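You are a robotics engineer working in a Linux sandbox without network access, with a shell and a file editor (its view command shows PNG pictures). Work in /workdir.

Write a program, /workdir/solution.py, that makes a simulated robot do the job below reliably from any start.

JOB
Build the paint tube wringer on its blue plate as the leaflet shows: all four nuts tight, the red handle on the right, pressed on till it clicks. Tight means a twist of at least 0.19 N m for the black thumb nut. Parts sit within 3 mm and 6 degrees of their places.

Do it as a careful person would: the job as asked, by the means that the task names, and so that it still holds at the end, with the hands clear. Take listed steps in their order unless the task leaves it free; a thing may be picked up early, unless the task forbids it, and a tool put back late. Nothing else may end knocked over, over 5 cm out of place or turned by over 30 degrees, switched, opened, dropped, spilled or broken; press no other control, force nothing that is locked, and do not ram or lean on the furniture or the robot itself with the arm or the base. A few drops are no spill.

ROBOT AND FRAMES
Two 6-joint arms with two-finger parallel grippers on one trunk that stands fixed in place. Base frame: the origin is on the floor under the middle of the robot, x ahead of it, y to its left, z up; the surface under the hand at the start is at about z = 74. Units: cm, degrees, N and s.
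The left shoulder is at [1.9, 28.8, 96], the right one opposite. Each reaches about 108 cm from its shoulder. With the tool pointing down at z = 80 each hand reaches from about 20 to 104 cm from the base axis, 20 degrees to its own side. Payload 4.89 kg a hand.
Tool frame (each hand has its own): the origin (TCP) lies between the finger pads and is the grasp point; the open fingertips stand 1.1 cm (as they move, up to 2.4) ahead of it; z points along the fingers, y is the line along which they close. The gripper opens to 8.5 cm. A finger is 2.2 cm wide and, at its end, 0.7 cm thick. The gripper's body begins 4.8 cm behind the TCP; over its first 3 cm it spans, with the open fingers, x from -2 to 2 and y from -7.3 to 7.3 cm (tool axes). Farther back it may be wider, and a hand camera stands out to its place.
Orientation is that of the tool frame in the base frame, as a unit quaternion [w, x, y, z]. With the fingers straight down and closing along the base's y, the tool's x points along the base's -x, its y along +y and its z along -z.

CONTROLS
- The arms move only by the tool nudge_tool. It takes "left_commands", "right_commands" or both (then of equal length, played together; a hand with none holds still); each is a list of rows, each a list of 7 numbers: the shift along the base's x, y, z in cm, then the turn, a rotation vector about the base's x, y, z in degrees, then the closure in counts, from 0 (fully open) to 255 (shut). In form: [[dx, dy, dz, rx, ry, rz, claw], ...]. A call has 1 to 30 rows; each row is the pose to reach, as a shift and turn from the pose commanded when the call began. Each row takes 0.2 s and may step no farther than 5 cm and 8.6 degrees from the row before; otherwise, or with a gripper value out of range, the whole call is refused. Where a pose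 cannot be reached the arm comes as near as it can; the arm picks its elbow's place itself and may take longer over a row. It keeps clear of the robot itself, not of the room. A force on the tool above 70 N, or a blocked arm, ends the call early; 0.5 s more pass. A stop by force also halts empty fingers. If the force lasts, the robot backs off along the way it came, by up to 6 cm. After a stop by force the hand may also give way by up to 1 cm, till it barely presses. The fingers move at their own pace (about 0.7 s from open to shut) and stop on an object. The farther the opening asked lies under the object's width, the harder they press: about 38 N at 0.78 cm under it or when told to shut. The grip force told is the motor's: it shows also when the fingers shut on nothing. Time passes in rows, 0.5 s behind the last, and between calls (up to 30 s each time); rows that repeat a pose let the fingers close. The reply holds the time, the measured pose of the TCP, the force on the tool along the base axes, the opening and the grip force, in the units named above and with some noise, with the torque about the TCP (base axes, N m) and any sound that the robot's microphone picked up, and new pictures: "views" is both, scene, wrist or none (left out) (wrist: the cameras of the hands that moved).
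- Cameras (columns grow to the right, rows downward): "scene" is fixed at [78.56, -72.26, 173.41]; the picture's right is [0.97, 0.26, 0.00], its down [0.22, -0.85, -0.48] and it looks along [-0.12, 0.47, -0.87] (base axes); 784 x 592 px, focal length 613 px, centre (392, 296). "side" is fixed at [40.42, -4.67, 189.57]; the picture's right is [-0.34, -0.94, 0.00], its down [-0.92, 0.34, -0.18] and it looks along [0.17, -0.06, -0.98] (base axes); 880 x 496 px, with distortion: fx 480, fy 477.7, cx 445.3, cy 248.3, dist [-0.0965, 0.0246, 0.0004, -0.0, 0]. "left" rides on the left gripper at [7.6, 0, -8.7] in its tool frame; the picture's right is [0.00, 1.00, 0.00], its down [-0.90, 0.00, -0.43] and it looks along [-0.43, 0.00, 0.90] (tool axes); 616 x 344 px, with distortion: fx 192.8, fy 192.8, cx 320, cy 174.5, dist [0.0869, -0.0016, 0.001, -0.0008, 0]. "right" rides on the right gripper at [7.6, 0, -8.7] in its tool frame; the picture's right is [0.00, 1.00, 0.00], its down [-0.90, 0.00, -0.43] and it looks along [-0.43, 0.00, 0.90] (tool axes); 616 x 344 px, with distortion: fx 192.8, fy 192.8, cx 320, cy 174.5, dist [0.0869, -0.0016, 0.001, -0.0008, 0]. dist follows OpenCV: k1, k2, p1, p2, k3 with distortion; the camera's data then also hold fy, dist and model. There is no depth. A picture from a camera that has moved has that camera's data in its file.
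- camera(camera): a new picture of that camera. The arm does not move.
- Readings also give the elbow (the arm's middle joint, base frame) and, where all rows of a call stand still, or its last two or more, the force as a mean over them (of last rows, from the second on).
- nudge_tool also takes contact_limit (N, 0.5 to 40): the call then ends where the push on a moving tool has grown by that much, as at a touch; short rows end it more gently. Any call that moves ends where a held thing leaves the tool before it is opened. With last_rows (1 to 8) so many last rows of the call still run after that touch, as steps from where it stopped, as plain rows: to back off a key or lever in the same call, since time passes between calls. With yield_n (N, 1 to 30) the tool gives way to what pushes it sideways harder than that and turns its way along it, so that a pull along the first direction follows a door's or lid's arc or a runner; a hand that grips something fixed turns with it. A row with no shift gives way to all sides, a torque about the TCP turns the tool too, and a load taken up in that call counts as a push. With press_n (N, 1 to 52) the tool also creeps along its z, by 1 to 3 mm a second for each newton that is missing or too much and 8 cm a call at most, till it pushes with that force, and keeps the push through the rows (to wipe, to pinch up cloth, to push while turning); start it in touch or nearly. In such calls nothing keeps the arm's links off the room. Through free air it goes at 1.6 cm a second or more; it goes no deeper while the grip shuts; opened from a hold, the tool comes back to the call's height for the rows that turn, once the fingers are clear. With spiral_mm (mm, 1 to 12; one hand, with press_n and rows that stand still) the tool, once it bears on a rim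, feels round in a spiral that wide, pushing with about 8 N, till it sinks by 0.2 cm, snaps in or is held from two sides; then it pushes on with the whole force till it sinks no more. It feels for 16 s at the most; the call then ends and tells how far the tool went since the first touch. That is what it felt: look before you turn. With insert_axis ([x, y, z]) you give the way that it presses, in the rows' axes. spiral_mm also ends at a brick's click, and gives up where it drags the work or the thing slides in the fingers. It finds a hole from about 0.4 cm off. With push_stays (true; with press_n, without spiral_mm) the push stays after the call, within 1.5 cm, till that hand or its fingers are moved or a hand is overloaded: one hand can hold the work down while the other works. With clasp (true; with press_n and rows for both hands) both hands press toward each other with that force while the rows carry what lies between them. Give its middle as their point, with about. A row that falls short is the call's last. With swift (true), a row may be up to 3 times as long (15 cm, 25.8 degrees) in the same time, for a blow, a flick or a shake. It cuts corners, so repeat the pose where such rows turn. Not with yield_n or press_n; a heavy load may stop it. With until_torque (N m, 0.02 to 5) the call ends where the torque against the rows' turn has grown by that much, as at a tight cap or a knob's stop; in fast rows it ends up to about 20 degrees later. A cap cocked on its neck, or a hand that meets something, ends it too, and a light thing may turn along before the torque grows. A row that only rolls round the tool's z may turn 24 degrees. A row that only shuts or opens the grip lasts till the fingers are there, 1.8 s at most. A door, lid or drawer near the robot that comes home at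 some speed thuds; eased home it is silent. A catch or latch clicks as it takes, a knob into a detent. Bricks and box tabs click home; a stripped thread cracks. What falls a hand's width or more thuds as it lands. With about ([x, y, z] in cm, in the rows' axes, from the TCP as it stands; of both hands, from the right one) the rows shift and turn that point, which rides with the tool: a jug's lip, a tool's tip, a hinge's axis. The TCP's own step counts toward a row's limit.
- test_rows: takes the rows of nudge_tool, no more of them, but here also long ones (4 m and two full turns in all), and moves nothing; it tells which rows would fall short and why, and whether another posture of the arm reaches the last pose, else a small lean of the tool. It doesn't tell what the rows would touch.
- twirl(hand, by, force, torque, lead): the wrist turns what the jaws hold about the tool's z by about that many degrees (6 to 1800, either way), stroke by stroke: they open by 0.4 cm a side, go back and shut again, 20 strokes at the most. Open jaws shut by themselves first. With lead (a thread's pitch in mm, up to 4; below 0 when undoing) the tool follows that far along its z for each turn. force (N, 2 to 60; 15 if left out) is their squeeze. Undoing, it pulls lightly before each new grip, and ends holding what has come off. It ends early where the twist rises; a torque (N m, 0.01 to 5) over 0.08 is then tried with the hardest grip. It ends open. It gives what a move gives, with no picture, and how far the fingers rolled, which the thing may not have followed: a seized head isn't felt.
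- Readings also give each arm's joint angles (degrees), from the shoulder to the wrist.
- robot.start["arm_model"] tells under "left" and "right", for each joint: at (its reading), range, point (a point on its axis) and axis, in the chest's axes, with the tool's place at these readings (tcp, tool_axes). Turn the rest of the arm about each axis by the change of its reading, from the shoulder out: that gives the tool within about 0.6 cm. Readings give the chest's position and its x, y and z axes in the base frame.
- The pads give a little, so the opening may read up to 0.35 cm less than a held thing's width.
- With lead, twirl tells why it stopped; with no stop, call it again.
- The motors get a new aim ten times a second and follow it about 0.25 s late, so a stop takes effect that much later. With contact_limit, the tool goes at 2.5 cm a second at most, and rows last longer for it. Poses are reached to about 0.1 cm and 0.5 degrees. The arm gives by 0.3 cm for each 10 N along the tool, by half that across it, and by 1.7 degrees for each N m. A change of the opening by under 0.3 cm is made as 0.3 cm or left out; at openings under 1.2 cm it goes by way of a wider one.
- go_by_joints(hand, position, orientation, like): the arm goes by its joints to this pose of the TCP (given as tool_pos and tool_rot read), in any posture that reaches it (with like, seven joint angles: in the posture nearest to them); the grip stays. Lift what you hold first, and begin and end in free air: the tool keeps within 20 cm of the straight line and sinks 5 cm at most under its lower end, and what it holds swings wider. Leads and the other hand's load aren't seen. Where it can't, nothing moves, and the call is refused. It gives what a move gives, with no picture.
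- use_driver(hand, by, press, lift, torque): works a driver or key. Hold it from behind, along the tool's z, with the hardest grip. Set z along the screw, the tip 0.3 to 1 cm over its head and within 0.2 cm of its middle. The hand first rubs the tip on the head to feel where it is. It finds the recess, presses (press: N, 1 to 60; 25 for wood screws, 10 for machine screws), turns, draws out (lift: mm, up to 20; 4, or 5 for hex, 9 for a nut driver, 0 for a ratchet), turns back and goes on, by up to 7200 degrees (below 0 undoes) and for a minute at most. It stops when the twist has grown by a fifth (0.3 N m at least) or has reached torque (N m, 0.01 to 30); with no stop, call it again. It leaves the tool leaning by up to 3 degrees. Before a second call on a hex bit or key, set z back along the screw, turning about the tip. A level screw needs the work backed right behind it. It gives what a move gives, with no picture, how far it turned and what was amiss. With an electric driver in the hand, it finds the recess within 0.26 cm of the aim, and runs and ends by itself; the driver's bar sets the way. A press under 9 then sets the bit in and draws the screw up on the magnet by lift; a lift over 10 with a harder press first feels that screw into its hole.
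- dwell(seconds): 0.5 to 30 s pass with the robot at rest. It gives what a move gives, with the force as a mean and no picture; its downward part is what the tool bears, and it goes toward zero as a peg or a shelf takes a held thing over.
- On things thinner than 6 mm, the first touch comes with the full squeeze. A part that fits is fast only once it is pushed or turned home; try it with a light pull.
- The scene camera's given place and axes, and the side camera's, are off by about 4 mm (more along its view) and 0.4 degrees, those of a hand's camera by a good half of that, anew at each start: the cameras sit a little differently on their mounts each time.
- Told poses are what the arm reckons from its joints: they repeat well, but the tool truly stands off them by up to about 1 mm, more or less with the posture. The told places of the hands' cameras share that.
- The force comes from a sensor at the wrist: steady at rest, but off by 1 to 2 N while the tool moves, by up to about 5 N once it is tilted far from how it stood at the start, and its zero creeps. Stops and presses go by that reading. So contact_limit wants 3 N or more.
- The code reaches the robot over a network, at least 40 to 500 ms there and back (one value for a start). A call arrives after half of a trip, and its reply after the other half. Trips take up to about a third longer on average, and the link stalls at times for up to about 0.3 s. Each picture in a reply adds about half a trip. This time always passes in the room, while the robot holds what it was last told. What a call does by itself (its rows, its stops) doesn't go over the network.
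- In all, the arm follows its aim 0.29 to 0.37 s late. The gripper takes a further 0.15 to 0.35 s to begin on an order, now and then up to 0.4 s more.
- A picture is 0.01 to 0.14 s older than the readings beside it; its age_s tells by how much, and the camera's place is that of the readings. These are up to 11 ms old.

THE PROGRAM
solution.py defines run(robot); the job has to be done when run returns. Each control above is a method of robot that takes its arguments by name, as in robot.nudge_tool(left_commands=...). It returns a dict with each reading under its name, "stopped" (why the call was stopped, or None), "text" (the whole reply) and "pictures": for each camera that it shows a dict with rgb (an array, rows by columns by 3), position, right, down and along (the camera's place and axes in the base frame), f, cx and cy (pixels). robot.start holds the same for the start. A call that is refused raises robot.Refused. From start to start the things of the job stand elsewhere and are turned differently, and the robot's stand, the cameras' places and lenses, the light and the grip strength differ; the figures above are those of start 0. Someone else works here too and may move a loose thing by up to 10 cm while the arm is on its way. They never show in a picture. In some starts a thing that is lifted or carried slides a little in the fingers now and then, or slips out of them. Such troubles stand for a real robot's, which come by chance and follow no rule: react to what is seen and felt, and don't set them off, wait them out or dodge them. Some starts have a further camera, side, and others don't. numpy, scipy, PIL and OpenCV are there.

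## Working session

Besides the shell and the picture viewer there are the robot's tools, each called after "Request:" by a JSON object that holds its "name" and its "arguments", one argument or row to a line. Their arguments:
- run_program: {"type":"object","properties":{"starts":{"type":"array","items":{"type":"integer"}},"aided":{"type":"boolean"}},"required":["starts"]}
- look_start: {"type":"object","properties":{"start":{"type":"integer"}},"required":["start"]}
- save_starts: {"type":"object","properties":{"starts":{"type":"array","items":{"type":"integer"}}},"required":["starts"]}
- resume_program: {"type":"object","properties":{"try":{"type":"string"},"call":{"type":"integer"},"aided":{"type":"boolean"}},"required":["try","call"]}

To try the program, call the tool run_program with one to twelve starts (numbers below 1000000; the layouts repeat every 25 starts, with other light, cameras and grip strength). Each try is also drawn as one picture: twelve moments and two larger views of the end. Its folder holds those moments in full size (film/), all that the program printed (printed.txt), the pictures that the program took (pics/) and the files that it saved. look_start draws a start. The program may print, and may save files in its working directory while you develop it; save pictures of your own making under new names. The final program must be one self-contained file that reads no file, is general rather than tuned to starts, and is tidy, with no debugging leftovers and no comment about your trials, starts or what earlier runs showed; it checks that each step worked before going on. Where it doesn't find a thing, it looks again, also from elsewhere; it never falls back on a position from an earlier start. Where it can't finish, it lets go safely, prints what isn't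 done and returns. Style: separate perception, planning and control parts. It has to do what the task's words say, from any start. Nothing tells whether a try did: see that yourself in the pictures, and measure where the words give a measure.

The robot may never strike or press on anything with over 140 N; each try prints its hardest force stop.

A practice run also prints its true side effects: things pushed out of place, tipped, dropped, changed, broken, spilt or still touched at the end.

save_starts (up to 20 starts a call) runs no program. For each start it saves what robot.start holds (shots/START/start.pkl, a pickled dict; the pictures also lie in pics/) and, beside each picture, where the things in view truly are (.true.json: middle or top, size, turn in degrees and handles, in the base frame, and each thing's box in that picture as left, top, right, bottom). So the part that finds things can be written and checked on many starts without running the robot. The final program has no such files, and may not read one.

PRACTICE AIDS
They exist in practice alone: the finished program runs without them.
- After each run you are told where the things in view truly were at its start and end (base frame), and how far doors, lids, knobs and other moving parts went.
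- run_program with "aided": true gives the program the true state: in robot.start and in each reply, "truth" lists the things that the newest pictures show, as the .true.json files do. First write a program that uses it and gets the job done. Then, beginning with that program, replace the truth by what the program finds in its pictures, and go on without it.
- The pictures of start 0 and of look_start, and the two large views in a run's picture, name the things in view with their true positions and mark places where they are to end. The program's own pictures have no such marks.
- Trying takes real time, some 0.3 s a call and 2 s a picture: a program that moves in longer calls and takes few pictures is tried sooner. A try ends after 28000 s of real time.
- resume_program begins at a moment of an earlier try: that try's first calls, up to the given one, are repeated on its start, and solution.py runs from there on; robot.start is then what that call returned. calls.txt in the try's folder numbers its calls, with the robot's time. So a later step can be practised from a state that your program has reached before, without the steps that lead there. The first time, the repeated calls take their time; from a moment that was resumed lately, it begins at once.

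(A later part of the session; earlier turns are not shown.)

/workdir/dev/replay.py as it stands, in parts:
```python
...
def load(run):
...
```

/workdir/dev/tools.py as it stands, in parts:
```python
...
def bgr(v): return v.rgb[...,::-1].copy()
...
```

Request:
{"name": "run_program", "arguments": {
  "starts": [57,58,60,66,68,69,70,71,72,73,74,75],
  "aided": true
}}

```text
start 57: the program ran to its end; ended at 1695 s after 544 calls; force stops 0; side effects: none; picture: runs/012_start57/film.png
truly, at the start (base frame, cm): wringer cheek middle [61.8, -19.6, 77.1], turned 73.0 degrees; bronze bearing block middle [61.3, -7.6, 74.7], turned 13.0 degrees; black spacer block middle [88.3, -18.5, 75.2], turned 136.0 degrees; white bearing block middle [62.5, 12.9, 74.7], turned -92.0 degrees; red bridge bar middle [65.4, -38.4, 76.1], turned -87.0 degrees; wringer cheek middle [59.8, 4.9, 77.1], turned -118.0 degrees; bronze bearing block middle [80.0, -10.1, 74.7], turned 19.0 degrees; black spacer block middle [70.1, -7.8, 75.2], turned 162.0 degrees; white bearing block middle [70.0, 5.5, 74.7], turned -45.0 degrees; red bridge bar middle [65.6, -43.2, 76.1], turned -87.0 degrees; silver roller middle [80.9, -45.9, 76.7], turned 157.0 degrees; gold roller middle [86.5, -46.5, 76.7], turned 137.0 degrees; black thumb nut middle [59.4, -52.0, 74.6], turned -122.0 degrees; black thumb nut middle [65.1, -47.4, 75.4], turned -164.0 degrees; black thumb nut middle [54.3, -55.4, 74.6], turned 23.0 degrees; black thumb nut middle [72.2, -55.7, 74.8], turned 117.0 degrees
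truly, at the end (base frame, cm): wringer cheek middle [78.5, -18.7, 77.9], turned 90.0 degrees; bronze bearing block middle [78.5, -29.3, 76.3], turned -90.0 degrees; black spacer block middle [78.5, -18.6, 78.3], turned 90.0 degrees; white bearing block middle [78.5, -29.3, 80.3], turned -90.0 degrees; red bridge bar middle [78.5, -18.7, 81.6], turned -90.0 degrees; wringer cheek middle [78.5, -29.3, 77.9], turned -90.0 degrees; bronze bearing block middle [78.5, -18.6, 76.3], turned 90.0 degrees; black spacer block middle [78.5, -29.3, 78.3], turned 90.0 degrees; white bearing block middle [78.5, -18.6, 80.3], turned -90.0 degrees; red bridge bar middle [78.5, -29.3, 81.6], turned -90.0 degrees; silver roller middle [78.5, -23.9, 77.1], turned 140.0 degrees; gold roller middle [78.5, -24.6, 79.6], turned 97.0 degrees; black thumb nut middle [75.9, -18.7, 82.7], turned -138.0 degrees; black thumb nut middle [81.1, -18.7, 82.7], turned -132.0 degrees; black thumb nut middle [75.9, -29.3, 82.7], turned 35.0 degrees; black thumb nut middle [81.1, -29.3, 82.7], turned 124.0 degrees
red bar: it has slipped out of the fingers
The wringer is built.
calls 544 time 1695.0 cpu 128

start 58: the program ran to its end; ended at 1850 s after 537 calls; force stops 0; side effects: none; picture: runs/012_start58/film.png
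truly, at the start (base frame, cm): wringer cheek middle [79.8, -25.1, 77.1], turned -58.0 degrees; bronze bearing block middle [58.6, 0.2, 74.7], turned -12.0 degrees; black spacer block middle [55.6, -7.5, 75.2], turned 70.0 degrees; white bearing block middle [74.0, -1.6, 74.7], turned 66.0 degrees; red bridge bar middle [62.0, -36.5, 76.1], turned -90.0 degrees; wringer cheek middle [79.2, 7.3, 77.1], turned 172.0 degrees; bronze bearing block middle [50.5, -6.6, 74.7], turned 67.0 degrees; black spacer block middle [56.3, -15.4, 75.2], turned -39.0 degrees; white bearing block middle [50.0, 9.0, 74.7], turned 112.0 degrees; red bridge bar middle [62.0, -41.3, 76.1], turned -90.0 degrees; silver roller middle [73.5, -39.1, 76.7], turned 172.0 degrees; gold roller middle [79.1, -38.2, 76.7], turned 152.0 degrees; black thumb nut middle [52.9, -29.9, 74.6], turned -154.0 degrees; black thumb nut middle [64.8, -47.0, 75.4], turned -90.0 degrees; black thumb nut middle [42.9, -48.6, 74.6], turned 128.0 degrees; black thumb nut middle [60.2, -54.6, 75.4], turned 70.0 degrees
truly, at the end (base frame, cm): wringer cheek middle [68.5, -13.7, 77.9], turned 90.0 degrees; bronze bearing block middle [68.5, -24.3, 76.3], turned -90.0 degrees; black spacer block middle [68.5, -24.3, 78.3], turned 90.0 degrees; white bearing block middle [68.5, -13.7, 80.3], turned 90.0 degrees; red bridge bar middle [68.5, -13.7, 81.6], turned -90.0 degrees; wringer cheek middle [68.6, -24.3, 77.9], turned -90.0 degrees; bronze bearing block middle [68.5, -13.7, 76.3], turned 90.0 degrees; black spacer block middle [68.5, -13.6, 78.3], turned -90.0 degrees; white bearing block middle [68.5, -24.3, 80.3], turned 90.0 degrees; red bridge bar middle [68.5, -24.3, 81.6], turned -90.0 degrees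; silver roller middle [68.5, -19.0, 77.1], turned 0.0 degrees; gold roller middle [68.5, -19.7, 79.6], turned 66.0 degrees; black thumb nut middle [71.1, -13.7, 82.7], turned -174.0 degrees; black thumb nut middle [71.1, -24.3, 82.7], turned -84.0 degrees; black thumb nut middle [65.9, -24.3, 82.7], turned 137.0 degrees; black thumb nut middle [65.9, -13.7, 82.7], turned 80.0 degrees
white block: it is no longer where it was
The wringer is built.
calls 537 time 1849.6 cpu 132

start 60: the program ran to its end; ended at 554 s after 189 calls; force stops 0; side effects: none; picture: runs/012_start60/film.png
truly, at the start (base frame, cm): wringer cheek middle [66.1, 21.2, 77.1], turned -31.0 degrees; bronze bearing block middle [79.1, 19.8, 74.7], turned -167.0 degrees; black spacer block middle [91.9, 23.1, 75.2], turned 102.0 degrees; white bearing block middle [77.6, 33.6, 74.7], turned -25.0 degrees; red bridge bar middle [69.4, -26.1, 76.1], turned -104.0 degrees; wringer cheek middle [81.3, 12.3, 77.1], turned 109.0 degrees; bronze bearing block middle [64.6, 4.1, 74.7], turned -105.0 degrees; black spacer block middle [62.8, -2.2, 75.2], turned 92.0 degrees; white bearing block middle [84.8, -11.9, 74.7], turned -146.0 degrees; red bridge bar middle [68.2, -30.8, 76.1], turned -104.0 degrees; silver roller middle [81.7, -27.3, 76.7], turned 152.0 degrees; gold roller middle [87.3, -28.4, 76.7], turned 132.0 degrees; black thumb nut middle [52.9, -25.9, 74.6], turned -166.0 degrees; black thumb nut middle [69.6, -37.0, 75.4], turned -104.0 degrees; black thumb nut middle [64.5, -39.9, 75.4], turned 156.0 degrees; black thumb nut middle [68.3, -42.3, 75.4], turned -104.0 degrees
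truly, at the end (base frame, cm): wringer cheek middle [69.9, 1.9, 75.4], turned -97.0 degrees; bronze bearing block middle [79.1, 19.8, 74.7], turned -167.0 degrees; black spacer block middle [91.9, 23.1, 75.2], turned 102.0 degrees; white bearing block middle [77.6, 33.6, 74.7], turned -25.0 degrees; red bridge bar middle [69.4, -26.1, 76.1], turned -104.0 degrees; wringer cheek middle [73.4, -3.7, 77.9], turned -89.0 degrees; bronze bearing block middle [63.7, 2.6, 74.7], turned -151.0 degrees; black spacer block middle [62.8, -2.2, 75.2], turned 92.0 degrees; white bearing block middle [84.8, -11.9, 74.7], turned -146.0 degrees; red bridge bar middle [68.2, -30.8, 76.1], turned -104.0 degrees; silver roller middle [81.7, -27.3, 76.7], turned 152.0 degrees; gold roller middle [87.3, -28.4, 76.7], turned 132.0 degrees; black thumb nut middle [52.9, -25.9, 74.6], turned -166.0 degrees; black thumb nut middle [69.6, -37.0, 75.4], turned -104.0 degrees; black thumb nut middle [64.5, -39.9, 75.4], turned 156.0 degrees; black thumb nut middle [68.3, -42.3, 75.4], turned -104.0 degrees
cheek: it has slipped out of the fingers
cheek: it lies where the fingers cannot take it
cheek: it lies where the fingers cannot take it
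cheek: it lies where the fingers cannot take it
cheek: it lies where the fingers cannot take it
cheek: it lies where the fingers cannot take it
cheek: it lies where the fingers cannot take it
cheek: it lies where the fingers cannot take it
cheek: it lies where the fingers cannot take it
cheek: it lies where the fingers cannot take it
cheek: it lies where the fingers cannot take it
cheek: it lies where the fingers cannot take it
Stopped: the cheek could not be fitted. Not done: cheek, bronze block, bronze block, silver roller, black spacer, black spacer, gold roller, white block, white block, red bar, red bar, thumb nut, thumb nut, thumb nut, thumb nut, red handle
calls 189 time 554.2 cpu 151

start 66: the program ran to its end; ended at 1755 s after 514 calls; force stops 0; side effects: none; picture: runs/012_start66/film.png
truly, at the start (base frame, cm): wringer cheek middle [72.1, -0.6, 77.1], turned -8.0 degrees; bronze bearing block middle [85.1, -19.6, 74.7], turned 34.0 degrees; black spacer block middle [57.7, -24.0, 75.2], turned 66.0 degrees; white bearing block middle [58.1, -6.7, 74.7], turned 121.0 degrees; red bridge bar middle [69.6, -46.0, 76.1], turned -99.0 degrees; wringer cheek middle [82.2, 0.2, 77.1], turned -42.0 degrees; bronze bearing block middle [79.5, -7.0, 74.7], turned 104.0 degrees; black spacer block middle [68.5, -8.7, 75.2], turned -89.0 degrees; white bearing block middle [70.5, 16.8, 74.7], turned -43.0 degrees; red bridge bar middle [68.9, -50.8, 76.1], turned -99.0 degrees; silver roller middle [79.1, -43.9, 76.7], turned 152.0 degrees; gold roller middle [84.7, -45.0, 76.7], turned 132.0 degrees; black thumb nut middle [54.5, -47.9, 74.6], turned -106.0 degrees; black thumb nut middle [70.8, -56.8, 75.4], turned -99.0 degrees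; black thumb nut middle [56.2, -60.0, 74.6], turned -15.0 degrees; black thumb nut middle [65.7, -58.7, 75.4], turned 70.0 degrees
truly, at the end (base frame, cm): wringer cheek middle [73.5, -18.8, 77.9], turned 90.0 degrees; bronze bearing block middle [73.5, -18.7, 76.3], turned 90.0 degrees; black spacer block middle [73.5, -18.7, 78.3], turned 90.0 degrees; white bearing block middle [73.5, -18.7, 80.3], turned 90.0 degrees; red bridge bar middle [73.6, -18.8, 81.6], turned -90.0 degrees; wringer cheek middle [73.5, -29.4, 77.9], turned -90.0 degrees; bronze bearing block middle [73.5, -29.4, 76.3], turned 90.0 degrees; black spacer block middle [73.5, -29.4, 78.3], turned -90.0 degrees; white bearing block middle [73.5, -29.4, 80.3], turned -90.0 degrees; red bridge bar middle [73.5, -29.4, 81.6], turned -90.0 degrees; silver roller middle [73.5, -24.1, 77.1], turned 0.0 degrees; gold roller middle [73.5, -24.7, 79.6], turned 179.0 degrees; black thumb nut middle [76.1, -18.7, 82.7], turned -90.0 degrees; black thumb nut middle [76.1, -29.3, 82.7], turned -86.0 degrees; black thumb nut middle [70.9, -29.3, 82.7], turned -2.0 degrees; black thumb nut middle [70.9, -18.7, 82.7], turned 84.0 degrees
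The wringer is built.
calls 514 time 1754.6 cpu 135

start 68: the program ran to its end; ended at 1830 s after 565 calls; force stops 0; side effects: none; picture: runs/012_start68/film.png
truly, at the start (base frame, cm): wringer cheek middle [80.0, -3.0, 77.1], turned -23.0 degrees; bronze bearing block middle [90.2, -11.7, 74.7], turned 147.0 degrees; black spacer block middle [74.6, -4.6, 75.2], turned 93.0 degrees; white bearing block middle [68.9, 3.4, 74.7], turned 65.0 degrees; red bridge bar middle [72.5, -40.9, 76.1], turned -92.0 degrees; wringer cheek middle [88.7, -1.2, 77.1], turned -90.0 degrees; bronze bearing block middle [88.0, -20.0, 74.7], turned -17.0 degrees; black spacer block middle [75.6, 8.1, 75.2], turned -147.0 degrees; white bearing block middle [87.3, 13.0, 74.7], turned -126.0 degrees; red bridge bar middle [72.3, -45.7, 76.1], turned -92.0 degrees; silver roller middle [84.0, -36.5, 76.7], turned 126.0 degrees; gold roller middle [88.5, -39.9, 76.7], turned 106.0 degrees; black thumb nut middle [56.8, -34.8, 74.6], turned 176.0 degrees; black thumb nut middle [74.8, -51.5, 75.4], turned -92.0 degrees; black thumb nut middle [57.3, -41.4, 74.6], turned -72.0 degrees; black thumb nut middle [76.2, -59.4, 75.4], turned -172.0 degrees
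truly, at the end (base frame, cm): wringer cheek middle [78.5, -13.7, 77.9], turned 90.0 degrees; bronze bearing block middle [78.5, -24.3, 76.3], turned 90.0 degrees; black spacer block middle [78.5, -13.7, 78.3], turned 90.0 degrees; white bearing block middle [78.5, -13.7, 80.3], turned 90.0 degrees; red bridge bar middle [78.5, -13.7, 81.6], turned -90.0 degrees; wringer cheek middle [78.5, -24.3, 77.9], turned -90.0 degrees; bronze bearing block middle [78.5, -13.7, 76.3], turned -90.0 degrees; black spacer block middle [78.5, -24.3, 78.3], turned -90.0 degrees; white bearing block middle [78.5, -24.3, 80.3], turned -90.0 degrees; red bridge bar middle [78.5, -24.3, 81.6], turned -90.0 degrees; silver roller middle [78.5, -19.1, 77.1], turned 119.0 degrees; gold roller middle [78.5, -19.6, 79.6], turned 96.0 degrees; black thumb nut middle [81.1, -13.7, 82.7], turned 156.0 degrees; black thumb nut middle [75.9, -13.7, 82.7], turned -97.0 degrees; black thumb nut middle [81.1, -24.3, 82.7], turned -77.0 degrees; black thumb nut middle [75.9, -24.3, 82.7], turned -171.0 degrees
The wringer is built.
calls 565 time 1829.6 cpu 146

start 69: the program ran to its end; ended at 2180 s after 636 calls; force stops 0; side effects: none; picture: runs/012_start69/film.png
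truly, at the start (base frame, cm): wringer cheek middle [66.9, -2.8, 77.1], turned 32.0 degrees; bronze bearing block middle [80.2, 10.0, 74.7], turned -12.0 degrees; black spacer block middle [77.4, 30.3, 75.2], turned -76.0 degrees; white bearing block middle [87.2, -13.6, 74.7], turned -51.0 degrees; red bridge bar middle [71.8, -29.2, 76.1], turned -95.0 degrees; wringer cheek middle [62.2, -15.3, 77.1], turned 110.0 degrees; bronze bearing block middle [86.8, 8.7, 74.7], turned 135.0 degrees; black spacer block middle [89.4, 1.9, 75.2], turned -140.0 degrees; white bearing block middle [57.8, 17.2, 74.7], turned 52.0 degrees; red bridge bar middle [71.4, -34.0, 76.1], turned -95.0 degrees; silver roller middle [83.4, -28.5, 76.7], turned -179.0 degrees; gold roller middle [88.8, -26.8, 76.7], turned 161.0 degrees; black thumb nut middle [55.3, -35.3, 74.6], turned 10.0 degrees; black thumb nut middle [73.7, -39.9, 75.4], turned -95.0 degrees; black thumb nut middle [67.4, -48.1, 75.0], turned 5.0 degrees; black thumb nut middle [84.9, -44.3, 74.6], turned 101.0 degrees
truly, at the end (base frame, cm): wringer cheek middle [78.5, -3.7, 77.9], turned 90.0 degrees; bronze bearing block middle [78.5, -3.7, 76.3], turned -90.0 degrees; black spacer block middle [78.5, -14.3, 78.3], turned -90.0 degrees; white bearing block middle [78.5, -3.7, 80.3], turned -90.0 degrees; red bridge bar middle [78.5, -3.7, 81.6], turned -90.0 degrees; wringer cheek middle [78.5, -14.3, 77.9], turned 90.0 degrees; bronze bearing block middle [78.5, -14.3, 76.3], turned 90.0 degrees; black spacer block middle [78.5, -3.7, 78.3], turned -90.0 degrees; white bearing block middle [78.5, -14.3, 80.3], turned 90.0 degrees; red bridge bar middle [78.5, -14.3, 81.6], turned -90.0 degrees; silver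 roller middle [78.5, -9.0, 77.1], turned 11.0 degrees; gold roller middle [78.6, -9.6, 79.6], turned 75.0 degrees; black thumb nut middle [81.1, -14.3, 82.7], turned 8.0 degrees; black thumb nut middle [81.1, -3.7, 82.7], turned -93.0 degrees; black thumb nut middle [75.9, -14.3, 82.7], turned -7.0 degrees; black thumb nut middle [75.9, -3.7, 82.7], turned 95.0 degrees
white block: it is no longer where it was
The wringer is built.
calls 636 time 2180.1 cpu 157

start 70: the program ran to its end; ended at 1822 s after 574 calls; force stops 0; side effects: none; picture: runs/012_start70/film.png
truly, at the start (base frame, cm): wringer cheek middle [75.9, -2.7, 77.1], turned 103.0 degrees; bronze bearing block middle [59.8, 10.6, 74.7], turned -47.0 degrees; black spacer block middle [63.3, -25.9, 75.2], turned -143.0 degrees; white bearing block middle [78.1, -33.2, 74.7], turned 70.0 degrees; red bridge bar middle [73.8, -40.0, 76.1], turned -85.0 degrees; wringer cheek middle [91.6, -25.0, 77.1], turned -175.0 degrees; bronze bearing block middle [66.3, -8.6, 74.7], turned 179.0 degrees; black spacer block middle [65.6, -16.8, 75.2], turned 0.0 degrees; white bearing block middle [88.2, -16.1, 74.7], turned 167.0 degrees; red bridge bar middle [74.2, -44.8, 76.1], turned -85.0 degrees; silver roller middle [84.9, -43.7, 76.7], turned 159.0 degrees; gold roller middle [90.6, -44.1, 76.7], turned 139.0 degrees; black thumb nut middle [58.5, -31.7, 74.6], turned -51.0 degrees; black thumb nut middle [78.6, -48.6, 75.4], turned 154.0 degrees; black thumb nut middle [62.1, -43.0, 74.6], turned 64.0 degrees; black thumb nut middle [77.9, -55.7, 75.4], turned -85.0 degrees
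truly, at the end (base frame, cm): wringer cheek middle [78.5, -13.7, 77.9], turned 90.0 degrees; bronze bearing block middle [78.5, -24.3, 76.3], turned -90.0 degrees; black spacer block middle [78.5, -24.3, 78.3], turned -90.0 degrees; white bearing block middle [78.5, -24.3, 80.3], turned 90.0 degrees; red bridge bar middle [78.5, -13.7, 81.6], turned -90.0 degrees; wringer cheek middle [78.5, -24.3, 77.9], turned -90.0 degrees; bronze bearing block middle [78.5, -13.7, 76.3], turned 90.0 degrees; black spacer block middle [78.5, -13.6, 78.3], turned -90.0 degrees; white bearing block middle [78.5, -13.6, 80.3], turned 90.0 degrees; red bridge bar middle [78.5, -24.3, 81.6], turned -90.0 degrees; silver roller middle [78.5, -19.0, 77.1], turned 76.0 degrees; gold roller middle [78.5, -19.6, 79.6], turned 20.0 degrees; black thumb nut middle [81.1, -13.7, 82.7], turned -78.0 degrees; black thumb nut middle [75.9, -13.7, 82.7], turned 166.0 degrees; black thumb nut middle [81.1, -24.3, 82.7], turned 60.0 degrees; black thumb nut middle [75.9, -24.3, 82.7], turned -88.0 degrees
cheek: it did not go down into its seat
bronze block: the fingers did not close on it as they should
The wringer is built.
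calls 574 time 1822.0 cpu 143

start 71: the program ran to its end; ended at 1867 s after 568 calls; force stops 0; side effects: none; picture: runs/012_start71/film.png
truly, at the start (base frame, cm): wringer cheek middle [77.2, 2.7, 77.1], turned -97.0 degrees; bronze bearing block middle [87.8, 12.7, 74.7], turned -172.0 degrees; black spacer block middle [77.8, -4.8, 75.2], turned -23.0 degrees; white bearing block middle [64.3, 8.0, 74.7], turned 54.0 degrees; red bridge bar middle [59.1, -31.3, 76.1], turned -92.0 degrees; wringer cheek middle [96.0, 10.1, 77.1], turned 27.0 degrees; bronze bearing block middle [58.6, -21.1, 74.7], turned 72.0 degrees; black spacer block middle [85.8, -14.4, 75.2], turned -129.0 degrees; white bearing block middle [61.0, -12.4, 74.7], turned -141.0 degrees; red bridge bar middle [58.9, -36.1, 76.1], turned -92.0 degrees; silver roller middle [76.7, -38.2, 76.7], turned 145.0 degrees; gold roller middle [82.1, -40.0, 76.7], turned 125.0 degrees; black thumb nut middle [56.0, -41.7, 75.4], turned -92.0 degrees; black thumb nut middle [61.5, -41.9, 75.4], turned -92.0 degrees; black thumb nut middle [53.9, -46.6, 75.4], turned -125.0 degrees; black thumb nut middle [82.0, -55.5, 74.6], turned 83.0 degrees
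truly, at the end (base frame, cm): wringer cheek middle [73.5, -13.8, 77.9], turned -90.0 degrees; bronze bearing block middle [73.5, -24.3, 76.3], turned 90.0 degrees; black spacer block middle [73.5, -24.3, 78.3], turned -90.0 degrees; white bearing block middle [73.5, -24.4, 80.3], turned 90.0 degrees; red bridge bar middle [73.6, -13.6, 81.6], turned -90.0 degrees; wringer cheek middle [73.5, -24.3, 77.9], turned 90.0 degrees; bronze bearing block middle [73.5, -13.7, 76.3], turned 90.0 degrees; black spacer block middle [73.5, -13.7, 78.3], turned -90.0 degrees; white bearing block middle [73.5, -13.8, 80.3], turned -90.0 degrees; red bridge bar middle [73.5, -24.3, 81.6], turned -90.0 degrees; silver roller middle [73.5, -19.0, 77.1], turned -180.0 degrees; gold roller middle [73.5, -19.7, 79.6], turned 102.0 degrees; black thumb nut middle [76.1, -24.3, 82.7], turned -91.0 degrees; black thumb nut middle [76.1, -13.7, 82.7], turned -90.0 degrees; black thumb nut middle [70.9, -13.7, 82.7], turned -131.0 degrees; black thumb nut middle [70.9, -24.3, 82.7], turned 81.0 degrees
The wringer is built.
calls 568 time 1867.4 cpu 152

start 72: the program ran to its end; ended at 226 s after 119 calls; force stops 0; side effects: none; picture: runs/012_start72/film.png
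truly, at the start (base frame, cm): wringer cheek middle [60.6, 5.6, 77.1], turned 71.0 degrees; bronze bearing block middle [64.9, 11.1, 74.7], turned -159.0 degrees; black spacer block middle [65.6, -7.8, 75.2], turned 48.0 degrees; white bearing block middle [79.8, 0.2, 74.7], turned -161.0 degrees; red bridge bar middle [72.5, -29.8, 76.1], turned -90.0 degrees; wringer cheek middle [86.4, -12.3, 77.1], turned -32.0 degrees; bronze bearing block middle [87.3, 7.0, 74.7], turned 117.0 degrees; black spacer block middle [83.2, 18.9, 75.2], turned -33.0 degrees; white bearing block middle [106.9, 13.1, 74.7], turned -125.0 degrees; red bridge bar middle [72.5, -34.6, 76.1], turned -90.0 degrees; silver roller middle [83.2, -32.1, 76.7], turned 158.0 degrees; gold roller middle [88.8, -32.6, 76.7], turned 138.0 degrees; black thumb nut middle [52.6, -29.0, 74.6], turned 75.0 degrees; black thumb nut middle [76.3, -41.6, 75.4], turned -169.0 degrees; black thumb nut middle [52.5, -47.2, 74.6], turned -21.0 degrees; black thumb nut middle [70.4, -44.7, 75.4], turned 37.0 degrees
truly, at the end (base frame, cm): wringer cheek middle [60.6, 5.6, 77.1], turned 71.0 degrees; bronze bearing block middle [64.9, 11.1, 74.7], turned -159.0 degrees; black spacer block middle [65.6, -7.8, 75.2], turned 48.0 degrees; white bearing block middle [79.8, 0.2, 74.7], turned -161.0 degrees; red bridge bar middle [72.5, -29.8, 76.1], turned -90.0 degrees; wringer cheek middle [86.5, -12.3, 77.1], turned -32.0 degrees; bronze bearing block middle [87.3, 7.0, 74.7], turned 117.0 degrees; black spacer block middle [83.2, 18.9, 75.2], turned -33.0 degrees; white bearing block middle [106.9, 13.1, 74.7], turned -125.0 degrees; red bridge bar middle [72.5, -34.6, 76.1], turned -90.0 degrees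; silver roller middle [83.2, -32.1, 76.7], turned 158.0 degrees; gold roller middle [88.8, -32.6, 76.7], turned 138.0 degrees; black thumb nut middle [52.6, -29.0, 74.6], turned 75.0 degrees; black thumb nut middle [76.3, -41.6, 75.4], turned -169.0 degrees; black thumb nut middle [52.5, -47.2, 74.6], turned -21.0 degrees; black thumb nut middle [70.4, -44.7, 75.4], turned 37.0 degrees
Stopped: the plate is not to be found. Not done: cheek, cheek, bronze block, bronze block, silver roller, black spacer, black spacer, gold roller, white block, white block, red bar, red bar, thumb nut, thumb nut, thumb nut, thumb nut, red handle
calls 119 time 226.2 cpu 14

start 73: the program ran to its end; ended at 740 s after 314 calls; force stops 0; side effects: none; picture: runs/012_start73/film.png
truly, at the start (base frame, cm): wringer cheek middle [103.1, 11.7, 77.1], turned -3.0 degrees; bronze bearing block middle [71.7, -15.9, 74.7], turned 32.0 degrees; black spacer block middle [66.0, 3.5, 75.2], turned 108.0 degrees; white bearing block middle [93.8, -20.9, 74.7], turned -64.0 degrees; red bridge bar middle [78.6, -41.8, 76.1], turned -89.0 degrees; wringer cheek middle [64.0, -11.6, 77.1], turned 122.0 degrees; bronze bearing block middle [76.4, 1.1, 74.7], turned -59.0 degrees; black spacer block middle [88.2, -31.9, 75.2], turned 106.0 degrees; white bearing block middle [93.4, 17.6, 74.7], turned -129.0 degrees; red bridge bar middle [78.7, -46.6, 76.1], turned -89.0 degrees; silver roller middle [90.0, -41.8, 76.7], turned 136.0 degrees; gold roller middle [95.0, -44.4, 76.7], turned 116.0 degrees; black thumb nut middle [66.9, -39.1, 74.6], turned -51.0 degrees; black thumb nut middle [78.7, -52.2, 75.4], turned -124.0 degrees; black thumb nut middle [63.8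, -51.9, 74.6], turned -25.0 degrees; black thumb nut middle [80.2, -59.0, 75.4], turned 126.0 degrees
truly, at the end (base frame, cm): wringer cheek middle [83.0, 11.0, 77.1], turned 0.0 degrees; bronze bearing block middle [71.7, -15.9, 74.7], turned 32.0 degrees; black spacer block middle [66.0, 3.5, 75.2], turned 108.0 degrees; white bearing block middle [93.8, -20.9, 74.7], turned -64.0 degrees; red bridge bar middle [78.6, -41.8, 76.1], turned -89.0 degrees; wringer cheek middle [83.6, -13.7, 77.9], turned 90.0 degrees; bronze bearing block middle [76.4, 1.1, 74.7], turned -59.0 degrees; black spacer block middle [88.2, -31.9, 75.2], turned 106.0 degrees; white bearing block middle [93.4, 17.6, 74.7], turned -129.0 degrees; red bridge bar middle [78.7, -46.6, 76.1], turned -89.0 degrees; silver roller middle [90.0, -41.8, 76.7], turned 136.0 degrees; gold roller middle [95.0, -44.4, 76.7], turned 116.0 degrees; black thumb nut middle [66.9, -39.1, 74.6], turned -51.0 degrees; black thumb nut middle [78.7, -52.2, 75.4], turned -124.0 degrees; black thumb nut middle [63.8, -51.9, 74.6], turned -25.0 degrees; black thumb nut middle [80.2, -59.0, 75.4], turned 126.0 degrees
Stopped: the cheek could not be fitted. Not done: cheek, bronze block, bronze block, silver roller, black spacer, black spacer, gold roller, white block, white block, red bar, red bar, thumb nut, thumb nut, thumb nut, thumb nut, red handle
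calls 314 time 740.1 cpu 161

start 74: the program ran to its end; ended at 1700 s after 530 calls; force stops 0; side effects: none; picture: runs/012_start74/film.png
truly, at the start (base frame, cm): wringer cheek middle [75.0, -2.3, 77.1], turned -95.0 degrees; bronze bearing block middle [68.4, -24.5, 74.7], turned 133.0 degrees; black spacer block middle [80.7, 3.7, 75.2], turned -131.0 degrees; white bearing block middle [91.0, -10.2, 74.7], turned -154.0 degrees; red bridge bar middle [73.5, -39.7, 76.1], turned -90.0 degrees; wringer cheek middle [92.2, -22.1, 77.1], turned 143.0 degrees; bronze bearing block middle [63.1, -10.9, 74.7], turned -110.0 degrees; black spacer block middle [53.8, 7.5, 75.2], turned -105.0 degrees; white bearing block middle [79.2, 15.5, 74.7], turned 24.0 degrees; red bridge bar middle [73.5, -44.5, 76.1], turned -90.0 degrees; silver roller middle [84.6, -41.4, 76.7], turned 174.0 degrees; gold roller middle [90.2, -40.3, 76.7], turned 154.0 degrees; black thumb nut middle [56.5, -42.2, 74.6], turned 132.0 degrees; black thumb nut middle [69.7, -49.0, 75.4], turned 100.0 degrees; black thumb nut middle [65.8, -48.8, 74.6], turned 70.0 degrees; black thumb nut middle [76.3, -55.7, 75.4], turned -90.0 degrees
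truly, at the end (base frame, cm): wringer cheek middle [78.4, -24.3, 77.9], turned -90.0 degrees; bronze bearing block middle [78.5, -13.7, 76.3], turned 89.0 degrees; black spacer block middle [78.5, -13.7, 78.3], turned -90.0 degrees; white bearing block middle [78.5, -13.7, 80.3], turned -90.0 degrees; red bridge bar middle [78.5, -13.7, 81.6], turned -91.0 degrees; wringer cheek middle [78.5, -13.7, 77.9], turned -90.0 degrees; bronze bearing block middle [78.5, -24.3, 76.3], turned -90.0 degrees; black spacer block middle [78.5, -24.3, 78.3], turned -90.0 degrees; white bearing block middle [78.5, -24.4, 80.3], turned 90.0 degrees; red bridge bar middle [78.4, -24.3, 81.6], turned -90.0 degrees; silver roller middle [78.5, -19.0, 77.1], turned -1.0 degrees; gold roller middle [78.5, -19.6, 79.6], turned 82.0 degrees; black thumb nut middle [81.1, -24.3, 82.7], turned 132.0 degrees; black thumb nut middle [81.1, -13.7, 82.7], turned 111.0 degrees; black thumb nut middle [75.9, -13.7, 82.7], turned 62.0 degrees; black thumb nut middle [75.9, -24.3, 82.7], turned -87.0 degrees
The wringer is built.
calls 530 time 1700.4 cpu 133

start 75: the program ran to its end; ended at 1848 s after 584 calls; force stops 0; side effects: none; picture: runs/012_start75/film.png
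truly, at the start (base frame, cm): wringer cheek middle [85.0, -13.3, 77.1], turned 10.0 degrees; bronze bearing block middle [56.1, -9.0, 74.7], turned 48.0 degrees; black spacer block middle [76.6, 9.9, 75.2], turned 41.0 degrees; white bearing block middle [50.9, 4.7, 74.7], turned -43.0 degrees; red bridge bar middle [67.7, -32.0, 76.1], turned -88.0 degrees; wringer cheek middle [85.2, -1.1, 77.1], turned 85.0 degrees; bronze bearing block middle [72.5, 2.8, 74.7], turned 8.0 degrees; black spacer block middle [87.6, 16.2, 75.2], turned -144.0 degrees; white bearing block middle [76.4, 18.2, 74.7], turned -25.0 degrees; red bridge bar middle [67.9, -36.8, 76.1], turned -88.0 degrees; silver roller middle [80.1, -31.8, 76.7], turned 136.0 degrees; gold roller middle [85.1, -34.4, 76.7], turned 116.0 degrees; black thumb nut middle [53.8, -23.7, 74.6], turned 23.0 degrees; black thumb nut middle [56.1, -37.7, 74.6], turned -56.0 degrees; black thumb nut middle [57.2, -52.9, 74.6], turned -55.0 degrees; black thumb nut middle [73.9, -46.4, 75.1], turned -178.0 degrees
truly, at the end (base frame, cm): wringer cheek middle [73.5, -8.7, 77.9], turned 90.0 degrees; bronze bearing block middle [73.5, -19.2, 76.3], turned 90.0 degrees; black spacer block middle [73.5, -8.6, 78.3], turned 90.0 degrees; white bearing block middle [73.5, -8.6, 80.3], turned -90.0 degrees; red bridge bar middle [73.5, -8.7, 81.6], turned -90.0 degrees; wringer cheek middle [73.5, -19.3, 77.9], turned 90.0 degrees; bronze bearing block middle [73.5, -8.6, 76.3], turned -90.0 degrees; black spacer block middle [73.5, -19.3, 78.3], turned -90.0 degrees; white bearing block middle [73.5, -19.3, 80.3], turned -90.0 degrees; red bridge bar middle [73.6, -19.3, 81.6], turned -89.0 degrees; silver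 roller middle [73.5, -14.0, 77.1], turned 121.0 degrees; gold roller middle [73.6, -14.6, 79.6], turned 106.0 degrees; black thumb nut middle [76.1, -8.7, 82.7], turned 7.0 degrees; black thumb nut middle [76.1, -19.3, 82.7], turned -58.0 degrees; black thumb nut middle [70.9, -19.3, 82.7], turned -45.0 degrees; black thumb nut middle [70.9, -8.7, 82.7], turned 145.0 degrees
The wringer is built.
calls 584 time 1848.3 cpu 146
```

```bash
cd /workdir; echo ==72; grep -E "touch_plate|calibrate" runs/012_start72/trace.txt | cut -c1-200 | head -9; echo ==73; grep -E "= (locate|grasp_|set_down_pose)" runs/012_start73/trace.txt | cut -c1-190 | head -24
```

```text
==72
   = calibrate [[  7.58  -0.14  -8.54 -19.93 -19.85  88.45], [ 77.49 -14.01  73.88  -0.     0.     0.08]] cpu0.2
   = calibrate [[  7.52  -0.13  -8.55 -19.82 -19.78  88.46], [  77.5   -14.03   73.85   -0.     -0.   -179.92]] cpu0.2
#34 59s r set_up>measure_plate>touch_plate>move [ 81.77 -14.08  88.89] yaw90 ln0 F [-0.2 -0.3  0. ] w 8.52 
#35 61s r set_up>measure_plate>touch_plate>grip [ 81.75 -14.02  88.88] yaw90 ln0 F [-0.4  0.2 -0.1] w 0.0 
#36 66s r set_up>measure_plate>touch_plate>creep>move [ 81.7  -13.98  78.28] yaw90 ln0 F [-1.3 -0.6  3.7] w 0.0 
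#37 68s r set_up>measure_plate>touch_plate>feel [ 81.74 -13.96  78.28] yaw90 ln0 F [-0.4 -0.1  0.2] w 0.0 ['stopped in row 3 (right hand): the force on the tool changed by as much as was asked; the co
#38 69s r set_up>measure_plate>touch_plate>move [ 81.63 -14.08  88.88] yaw90 ln0 F [ 0.1  0.  -0.6] w 0.0 
   = touch_plate np.float64(75.89668296792264) cpu0.0
   = calibrate [[  7.6   -0.13  -8.51 -19.93 -19.97  88.37], [ 77.51 -14.01  73.87  -0.     0.     0.15]] cpu0.2
==73
   = locate cheek [ 63.97 -11.61  77.19   0.     0.    31.69] tilt0 sc0.69 ev158 TRUE-[ 0.03  0.01 -0.09] tilt 0 cpu5.3
   = grasp_for_seat [Grasp([  0.     0.     2.04 127.28 127.28   0.  ] w7.6 o8.5 seat1), [  63.97  -11.61   79.23  -87.7  -157.19   -0.  ]] cpu0.1
   = locate cheek [103.08  11.76  77.18   0.09  -0.77 -93.03] tilt1 sc0.71 ev225 TRUE-[ 0.02 -0.06 -0.08] tilt 0 cpu5.1
   = grasp_for_seat None cpu0.0
   = set_down_pose [ 82.68  11.    79.3    0.   150.    -0.  ] cpu0.0
   = grasp_to_shift [Grasp([   0.8     0.      2.03  110.4  -110.4   -29.58] w7.6 o8.5 seat0), [102.74  11.8   79.34   3.81 149.41  -1.63]] cpu0.1
   = set_down_pose [ 82.7   11.    79.26   0.   149.92  -0.  ] cpu0.0
   = locate cheek [83.09 10.95 77.15  0.   -0.   89.74] tilt0 sc0.65 ev131 TRUE-[ 0.01 -0.05 -0.05] tilt 0 cpu8.1
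   = grasp_for_seat None cpu0.0
   = set_down_pose [ 61.   -11.    79.19   0.   180.     0.  ] cpu0.0
   = grasp_to_shift [Grasp([   0.      0.      2.04  127.28 -127.28    0.  ] w7.6 o8.5 seat0), [  83.09   10.95   79.2    -0.41 -180.     -0.  ]] cpu0.1
   = set_down_pose [ 83.06  11.    79.18   0.   180.    -0.  ] cpu0.0
   = locate cheek [82.97 11.   77.17 -0.    0.   90.16] tilt0 sc0.66 ev140 TRUE-[ 0.03 -0.   -0.07] tilt 0 cpu7.8
   = grasp_for_seat None cpu0.0
   = set_down_pose [ 61.   -11.    79.19   0.   180.     0.  ] cpu0.0
   = grasp_to_shift [Grasp([   0.      0.      2.04  127.28 -127.28    0.  ] w7.6 o8.5 seat0), [ 82.97  11.    79.22  -0.25 180.    -0.  ]] cpu0.1
   = set_down_pose [ 83.    11.    79.11   0.   179.77  -0.  ] cpu0.0
   = locate cheek [ 83.01  10.99  77.17   0.    -0.   -89.98] tilt0 sc0.65 ev127 TRUE-[-0.01  0.01 -0.07] tilt 0 cpu8.0
   = grasp_for_seat None cpu0.0
   = set_down_pose [ 61.   -11.    79.19   0.   180.     0.  ] cpu0.0
   = grasp_to_shift [Grasp([  0.     0.     2.04 127.28 127.28   0.  ] w7.6 o8.5 seat0), [ 83.01  10.99  79.21  -0.03 180.     0.  ]] cpu0.1
   = set_down_pose [  82.96   11.     79.21   -0.   -180.     -0.  ] cpu0.0
   = locate cheek [83.01 11.01 77.16 -0.   -0.   90.25] tilt0 sc0.66 ev143 TRUE-[-0.01 -0.01 -0.06] tilt 0 cpu7.9
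   = grasp_for_seat None cpu0.0
```

```bash
cd /workdir; echo ==60; grep -E "= (locate|grasp_|set_down_pose|in_fing)|TROUBLE|lower_and_leave" runs/012_start60/trace.txt | cut -c1-220 | head -40
```

```text
==60
   = locate cheek [81.35 12.32 77.3   0.   -0.   19.17] tilt0 sc0.68 ev215 TRUE-[-0.05 -0.02 -0.2 ] tilt 0 cpu9.0
   = grasp_for_seat None cpu0.0
   = set_down_pose [ 55.   -11.    79.27  90.   155.88   0.  ] cpu0.0
   = grasp_to_shift [Grasp([  0.     0.     2.04 127.28 127.28   0.  ] w7.6 o8.5 seat0), [  81.35   12.32   79.34 -104.31 -146.69   -0.  ]] cpu0.2
   = in_fingers cheek d[-0.14  0.    0.15] r[ 0.09 -0.64  0.02] hits0.69 TRUE-[-0.05  0.04 -0.06] tilt 0 cpu0.0
   = set_down_pose [ 55.01 -11.02  79.28  89.98 155.86  -0.03] cpu0.0
#58 166s l fetch>set_down>lower_and_leave>feel [ 55.   -10.98  79.67] yaw-60 ln0 F [0.  0.  0.4] w 7.6 ['stopped in row 13 (left hand): the force on the tool changed by as much as was asked; the commanded pose now l']
#59 167s l fetch>set_down>lower_and_leave>let_go>grip [ 55.   -10.98  79.68] yaw-60 ln0 F [-0.2 -0.1  0.3] w 8.44 
#60 168s l fetch>set_down>lower_and_leave>withdraw>move [ 55.02 -10.98  83.67] yaw-60 ln0 F [ 0.3 -0.1 -0.5] w 8.44 
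   = locate cheek [  55.01  -10.93   77.2     0.      0.   -150.06] tilt0 sc0.71 ev193 TRUE-[-0.01 -0.07 -0.1 ] tilt 0 cpu4.1
   = grasp_for_seat [Grasp([   0.      0.      2.04  127.28 -127.28    0.  ] w7.6 o8.5 seat1), [  55.01  -10.93   79.24  -90.08 -155.84   -0.  ]] cpu0.0
   = in_fingers cheek d[-0.04  0.02 -0.01] r[ 0.08 -0.81  0.01] hits0.74 TRUE-[-0.03 -0.01 -0.13] tilt 0 cpu0.0
   = in_fingers cheek d[-0.03  0.01  0.03] r[-0.02  0.59  0.05] hits0.83 TRUE-[-0.02 -0.07 -0.06] tilt 0 cpu0.0
   = locate cheek [  66.08   21.23   77.17    0.     -0.   -120.78] tilt0 sc0.75 ev301 TRUE-[ 0.02 -0.03 -0.07] tilt 0 cpu4.2
   = grasp_for_seat [Grasp([   0.      0.      2.04  127.28 -127.28    0.  ] w7.6 o8.5 seat1), [ 66.08  21.23  79.22  47.77 173.55   0.  ]] cpu0.0
   = in_fingers cheek d[-0.04  0.03 -0.01] r[-0.1  -0.08  0.  ] hits0.66 TRUE-[-0.07 -0.07 -0.11] tilt 0 cpu0.0
   ! TROUBLE it has slipped out of the fingers
   = locate cheek [ 69.95   1.98  75.52 -73.74  70.64 -80.94] tilt91 sc0.81 ev303 TRUE-[-0.05 -0.08 -0.12] tilt 90 cpu4.0
   = grasp_for_seat None cpu0.0
   = grasp_to_shift None cpu1.0
   = grasp_to_shift None cpu0.9
   ! TROUBLE it lies where the fingers cannot take it
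   = locate cheek [ 69.95   1.98  75.5  -73.67  70.52 -80.92] tilt91 sc0.81 ev298 TRUE-[-0.05 -0.08 -0.1 ] tilt 90 cpu3.9
   = grasp_for_seat None cpu0.0
   = grasp_to_shift None cpu1.0
   = grasp_to_shift None cpu0.9
   ! TROUBLE it lies where the fingers cannot take it
   = locate cheek [ 69.94   1.99  75.51 -73.4   70.49 -80.95] tilt90 sc0.81 ev305 TRUE-[-0.04 -0.09 -0.11] tilt 90 cpu4.1
   = grasp_for_seat None cpu0.0
   = grasp_to_shift None cpu1.1
   = grasp_to_shift None cpu0.9
   ! TROUBLE it lies where the fingers cannot take it
   = locate cheek [69.95  1.99 75.48 66.5  69.17 56.76] tilt91 sc0.81 ev306 TRUE-[-0.05 -0.09 -0.08] tilt 90 cpu4.0
   = grasp_for_seat None cpu0.0
   = grasp_to_shift None cpu1.1
   = grasp_to_shift None cpu1.0
   ! TROUBLE it lies where the fingers cannot take it
   = locate cheek [ 69.94   1.99  75.49 -73.52  70.53 -80.96] tilt90 sc0.82 ev314 TRUE-[-0.04 -0.09 -0.09] tilt 90 cpu4.1
   = grasp_for_seat None cpu0.0
   = grasp_to_shift None cpu1.1
```

```bash
cd /workdir; echo ==70; for n in $(grep -n "TROUBLE" runs/012_start70/trace.txt | cut -d: -f1); do sed -n "$((n-17)),$((n))p" runs/012_start70/trace.txt | cut -c1-200; echo; done
```

```text
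==70
#48 129s r fetch>pick_up>settle>creep>move [ 91.63 -24.94  82.41] yaw5 ln0 F [-0.1  0.4 -0.2] w 8.53 
#49 132s r fetch>pick_up>feel [ 91.62 -24.95  79.22] yaw5 ln0 F [ 0.2 -0.3 -0.2] w 8.53 
#50 134s r fetch>pick_up>grip [ 91.62 -24.95  79.23] yaw5 ln0 F [ 0.  -0.4 -0.2] w 7.6 
#51 134s r fetch>pick_up>look [ 91.62 -24.95  79.23] yaw5 ln0 F [ 0.1 -0.3  0.2] w 7.6 
   = in_fingers cheek d[0.02 0.01 0.04] r[-0.12 -0.09  0.03] hits0.61 TRUE-[ 0.01 -0.05 -0.06] tilt 0 cpu0.0
#52 136s r fetch>pick_up>lift>move [ 91.62 -24.97  81.21] yaw5 ln0 F [ 0.3  0.3 -1.4] w 7.6 
   = seat_pose [  78.52  -13.67   80.01  127.13 -127.19    0.26] cpu0.0
#53 140s r fit>lower_into>line_up>go>move [ 78.5  -13.68  90.09] yaw90 ln0 F [ 0.1  0.  -1.8] w 7.6 
#54 141s r fit>lower_into>line_up>allow_for_slide>look [ 78.49 -13.68  90.05] yaw90 ln0 F [ 0.   0.  -2.1] w 7.6 
   = in_fingers cheek d[-0.03  0.   -0.03] r[ 0.03 -0.73  0.06] hits0.48 TRUE-[ 0.01 -0.03 -0.7 ] tilt 0 cpu0.0
   = slide np.float64(-0.06817116860331154) cpu0.0
   = seat_pose [  78.52  -13.67   80.01  127.13 -127.19    0.26] cpu0.0
#55 142s r fit>lower_into>line_up>settle>creep>move [ 78.52 -13.65  89.03] yaw90 ln0 F [ 0.4  0.5 -1.7] w 7.6 
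#56 144s r fit>lower_into>line_up>settle>creep>move [ 78.52 -13.65  89.08] yaw90 ln0 F [ 0.6  0.3 -1.7] w 7.6 
#57 149s r fit>lower_into>feel [ 78.55 -13.66  80.67] yaw90 ln0 F [ 0.4  0.1 -0.6] w 7.6 ['stopped in row 24 (right hand): the force on the tool changed by as much as was asked; the commanded pose now
#58 166s r fit>lower_into>feel_round [ 78.44 -13.58  80.51] yaw90 ln1 F [ -0.3 -16.4   7.6] w 7.6 ['the right tool went since the first touch: [-0.12, 0.09, -0.15]']
#59 169s r fit>lower_into>lift>move [ 78.41 -13.27  88.47] yaw90 ln1 F [ 5.1 -7.  -5.2] w 7.6 
   ! TROUBLE it did not go down into its seat

   = sees_in_place True cpu0.1
#142 342s r find>inspect>look_from>go>move [59.87 10.58 86.58] yaw164 ln0 F [ 1.   0.4 -0.4] w 8.53 
#143 344s r find>inspect>look_from>go>creep>move [59.9  10.59 82.7 ] yaw164 ln0 F [0.2 0.1 0.1] w 8.53 
#144 345s r find>inspect>look_from>look [59.9  10.59 82.72] yaw164 ln0 F [0.3 0.  0.1] w 8.53 
#145 349s r find>inspect>look_from>go>move [59.82 10.57 82.78] yaw44 ln0 F [ 0.9  0.2 -0.3] w 8.53 
#146 350s r find>inspect>look_from>look [59.82 10.57 82.78] yaw44 ln0 F [ 0.9  0.2 -0.2] w 8.53 
   = locate bronze block [59.77 10.65 74.81  0.    0.   43.42] tilt0 sc0.81 ev269 TRUE-[ 0.03 -0.05 -0.11] tilt 0 cpu3.7
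   = grasp_for_seat [Grasp([  0.     0.     1.87 180.    -0.     0.  ] w2.4 o3.6 seat1), [  59.77   10.65   76.68   66.58 -167.23   -0.  ]] cpu0.0
#147 356s r fetch>pick_up>grip [59.82 10.57 82.78] yaw44 ln0 F [ 1.   0.1 -0.2] w 3.69 
#148 357s r fetch>pick_up>go>move [59.72 10.64 82.77] yaw43 ln0 F [1.3 0.  0. ] w 3.69 
#149 359s r fetch>pick_up>go>creep>move [59.76 10.69 80.72] yaw43 ln0 F [0.8 0.2 0. ] w 3.69 
#150 360s r fetch>pick_up>look [59.76 10.69 80.72] yaw43 ln0 F [ 0.7  0.  -0.1] w 3.69 
   = seen_again bronze block [59.79 10.65 74.81 -0.    0.   42.97] tilt0 sc0.85 ev0 TRUE-[ 0.01 -0.05 -0.11] tilt 0 cpu0.0
#151 361s r fetch>pick_up>settle>creep>move [59.79 10.66 79.83] yaw43 ln0 F [ 0.5  0.2 -0.2] w 3.69 
#152 364s r fetch>pick_up>feel [59.76 10.59 76.72] yaw43 ln0 F [0.7 0.7 0. ] w 3.69 
#153 365s r fetch>pick_up>grip [59.74 10.58 76.69] yaw43 ln0 F [-0.2  0.3 -0.4] w 0.0 
#154 366s r fetch>pick_up>grip [59.74 10.58 76.69] yaw43 ln0 F [ 0.   0.4 -0.6] w 3.6 
   ! TROUBLE the fingers did not close on it as they should
```

```bash
cd /workdir; export OMP_NUM_THREADS=1; cat > /tmp/a.py <<'E'
import sys; sys.path.insert(0,'/workdir/dev')
from replay import *
vs=load('012_start60')
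sel=[v for v in vs if 'inspect' in v.tag][-2:]
cv2.imwrite('v/a.png',np.hstack([cv2.resize(bgr(v)[20:300,130:500],None,fx=1.8,fy=1.8) for v in sel]))
E
timeout 300 python -u /tmp/a.py; cat dev/t_tumble.py; n=$(grep -n -m1 "TROUBLE" runs/012_start60/trace.txt | cut -d: -f1); sed -n "$((n-5)),$((n+2))p" runs/012_start60/trace.txt | cut -c1-260
```

```text
import sys; sys.path.insert(0,'/workdir/dev')
from replay import *
from t_plan import bench_of
from collections import Counter
rng=np.random.default_rng(int(sys.argv[1])); res={}
for trial in range(int(sys.argv[2])):
    B,_=bench_of([28,47,30,48][trial%4]); PL=planners(B); steps=leaflet_steps(); k=rng.integers(len(steps))
    if len(sys.argv)>3: k=rng.choice([i for i,s in enumerate(steps) if sys.argv[3] in s[0].name])
    for kind,seat in steps[:k+1]:
        x=[t for t in B.loose if t.kind is kind][0]; B.loose.remove(x); B.fixed.append(Thing(kind,B.plate.place@pose(seat)))
    B.fixed.pop(); rest=kind.rests[rng.integers(len(kind.rests))]
    for _ in range(200):
        u=rng.random()*.8; p=(1-u)*x.position+u*B.plate.position+rng.normal(size=3)*3; p[2]=B.level+kind.height(rest)
        T=pose(p,turn(rng.random()*360*Z)@rest)
        if B.clearance([(kind.solid,shifted(T,.2*Z))])>.25: break
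    x=Thing(kind,T); B.loose.append(x); t0=time.time(); log=[]; tilt0=round(kind.tilt(T))
    for n in range(6):
        if PL['right'].grasp_for_seat(x): log.append('ok'); break
        for side in sorted(PL,key=lambda s:x.apart(PL[s].reach.pivot)):
            g=PL[side].grasp_to_shift(x)
            if g: break
        if not g: log.append('FAIL near=%.1f'%B.clearance([(kind.solid,shifted(x.place,.01*Z))],x,far=9) ); break
        B.loose.remove(x); D=PL[side].set_down_pose(g[0],g[1],kind.lays); x=Thing(kind,D@g[0].held); B.loose.append(x); log.append('%s%d(%d,%d)'%(side[0],round(kind.tilt(x.place)),round(lean(g[1])),round(lean(D))))
    dt=time.time()-t0; res.setdefault((kind.name,tilt0),[]).append(len(log)-1 if log[-1]=='ok' else -1)
    if log[-1]!='ok' or dt>6: print(kind.name,tilt0,p6(T),log,'t%.1f'%dt)
for k in sorted(res): print(k,dict(Counter(res[k])))
#101 287s r fetch>pick_up>look [66.19 21.23 79.24] yaw-31 ln0 F [0.3 0.  0.8] w 7.6 
   = in_fingers cheek d[-0.04  0.03 -0.01] r[-0.1  -0.08  0.  ] hits0.66 TRUE-[-0.07 -0.07 -0.11] tilt 0 cpu0.0
#102 289s r fetch>pick_up>lift>move [66.16 21.22 81.22] yaw-31 ln0 F [ 0.  -0.1 -1.4] w 7.6 
   = seat_pose [  73.52  -14.17   80.06  127.3  -127.24    0.02] cpu0.0
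#103 292s r fit>lower_into>line_up>go>move [68.87  8.4  90.11] yaw13 ln0 F [ 0.4 -0.5  0.3] w 0.07 ['heard: thud', 'stopped in row 10 (right hand): the held thing left the tool; the commanded pose is now the measured one']
   ! TROUBLE it has slipped out of the fingers
#104 293s r recover>withdraw>move [68.87  8.44 91.66] yaw13 ln0 F [ 0.  -0.5  0. ] w 0.0 
#105 297s r find>look_around>look_from>go>move [68.82  8.36 89.07] yaw-71 ln0 F [ 0.  -0.4  0. ] w 0.0 
```

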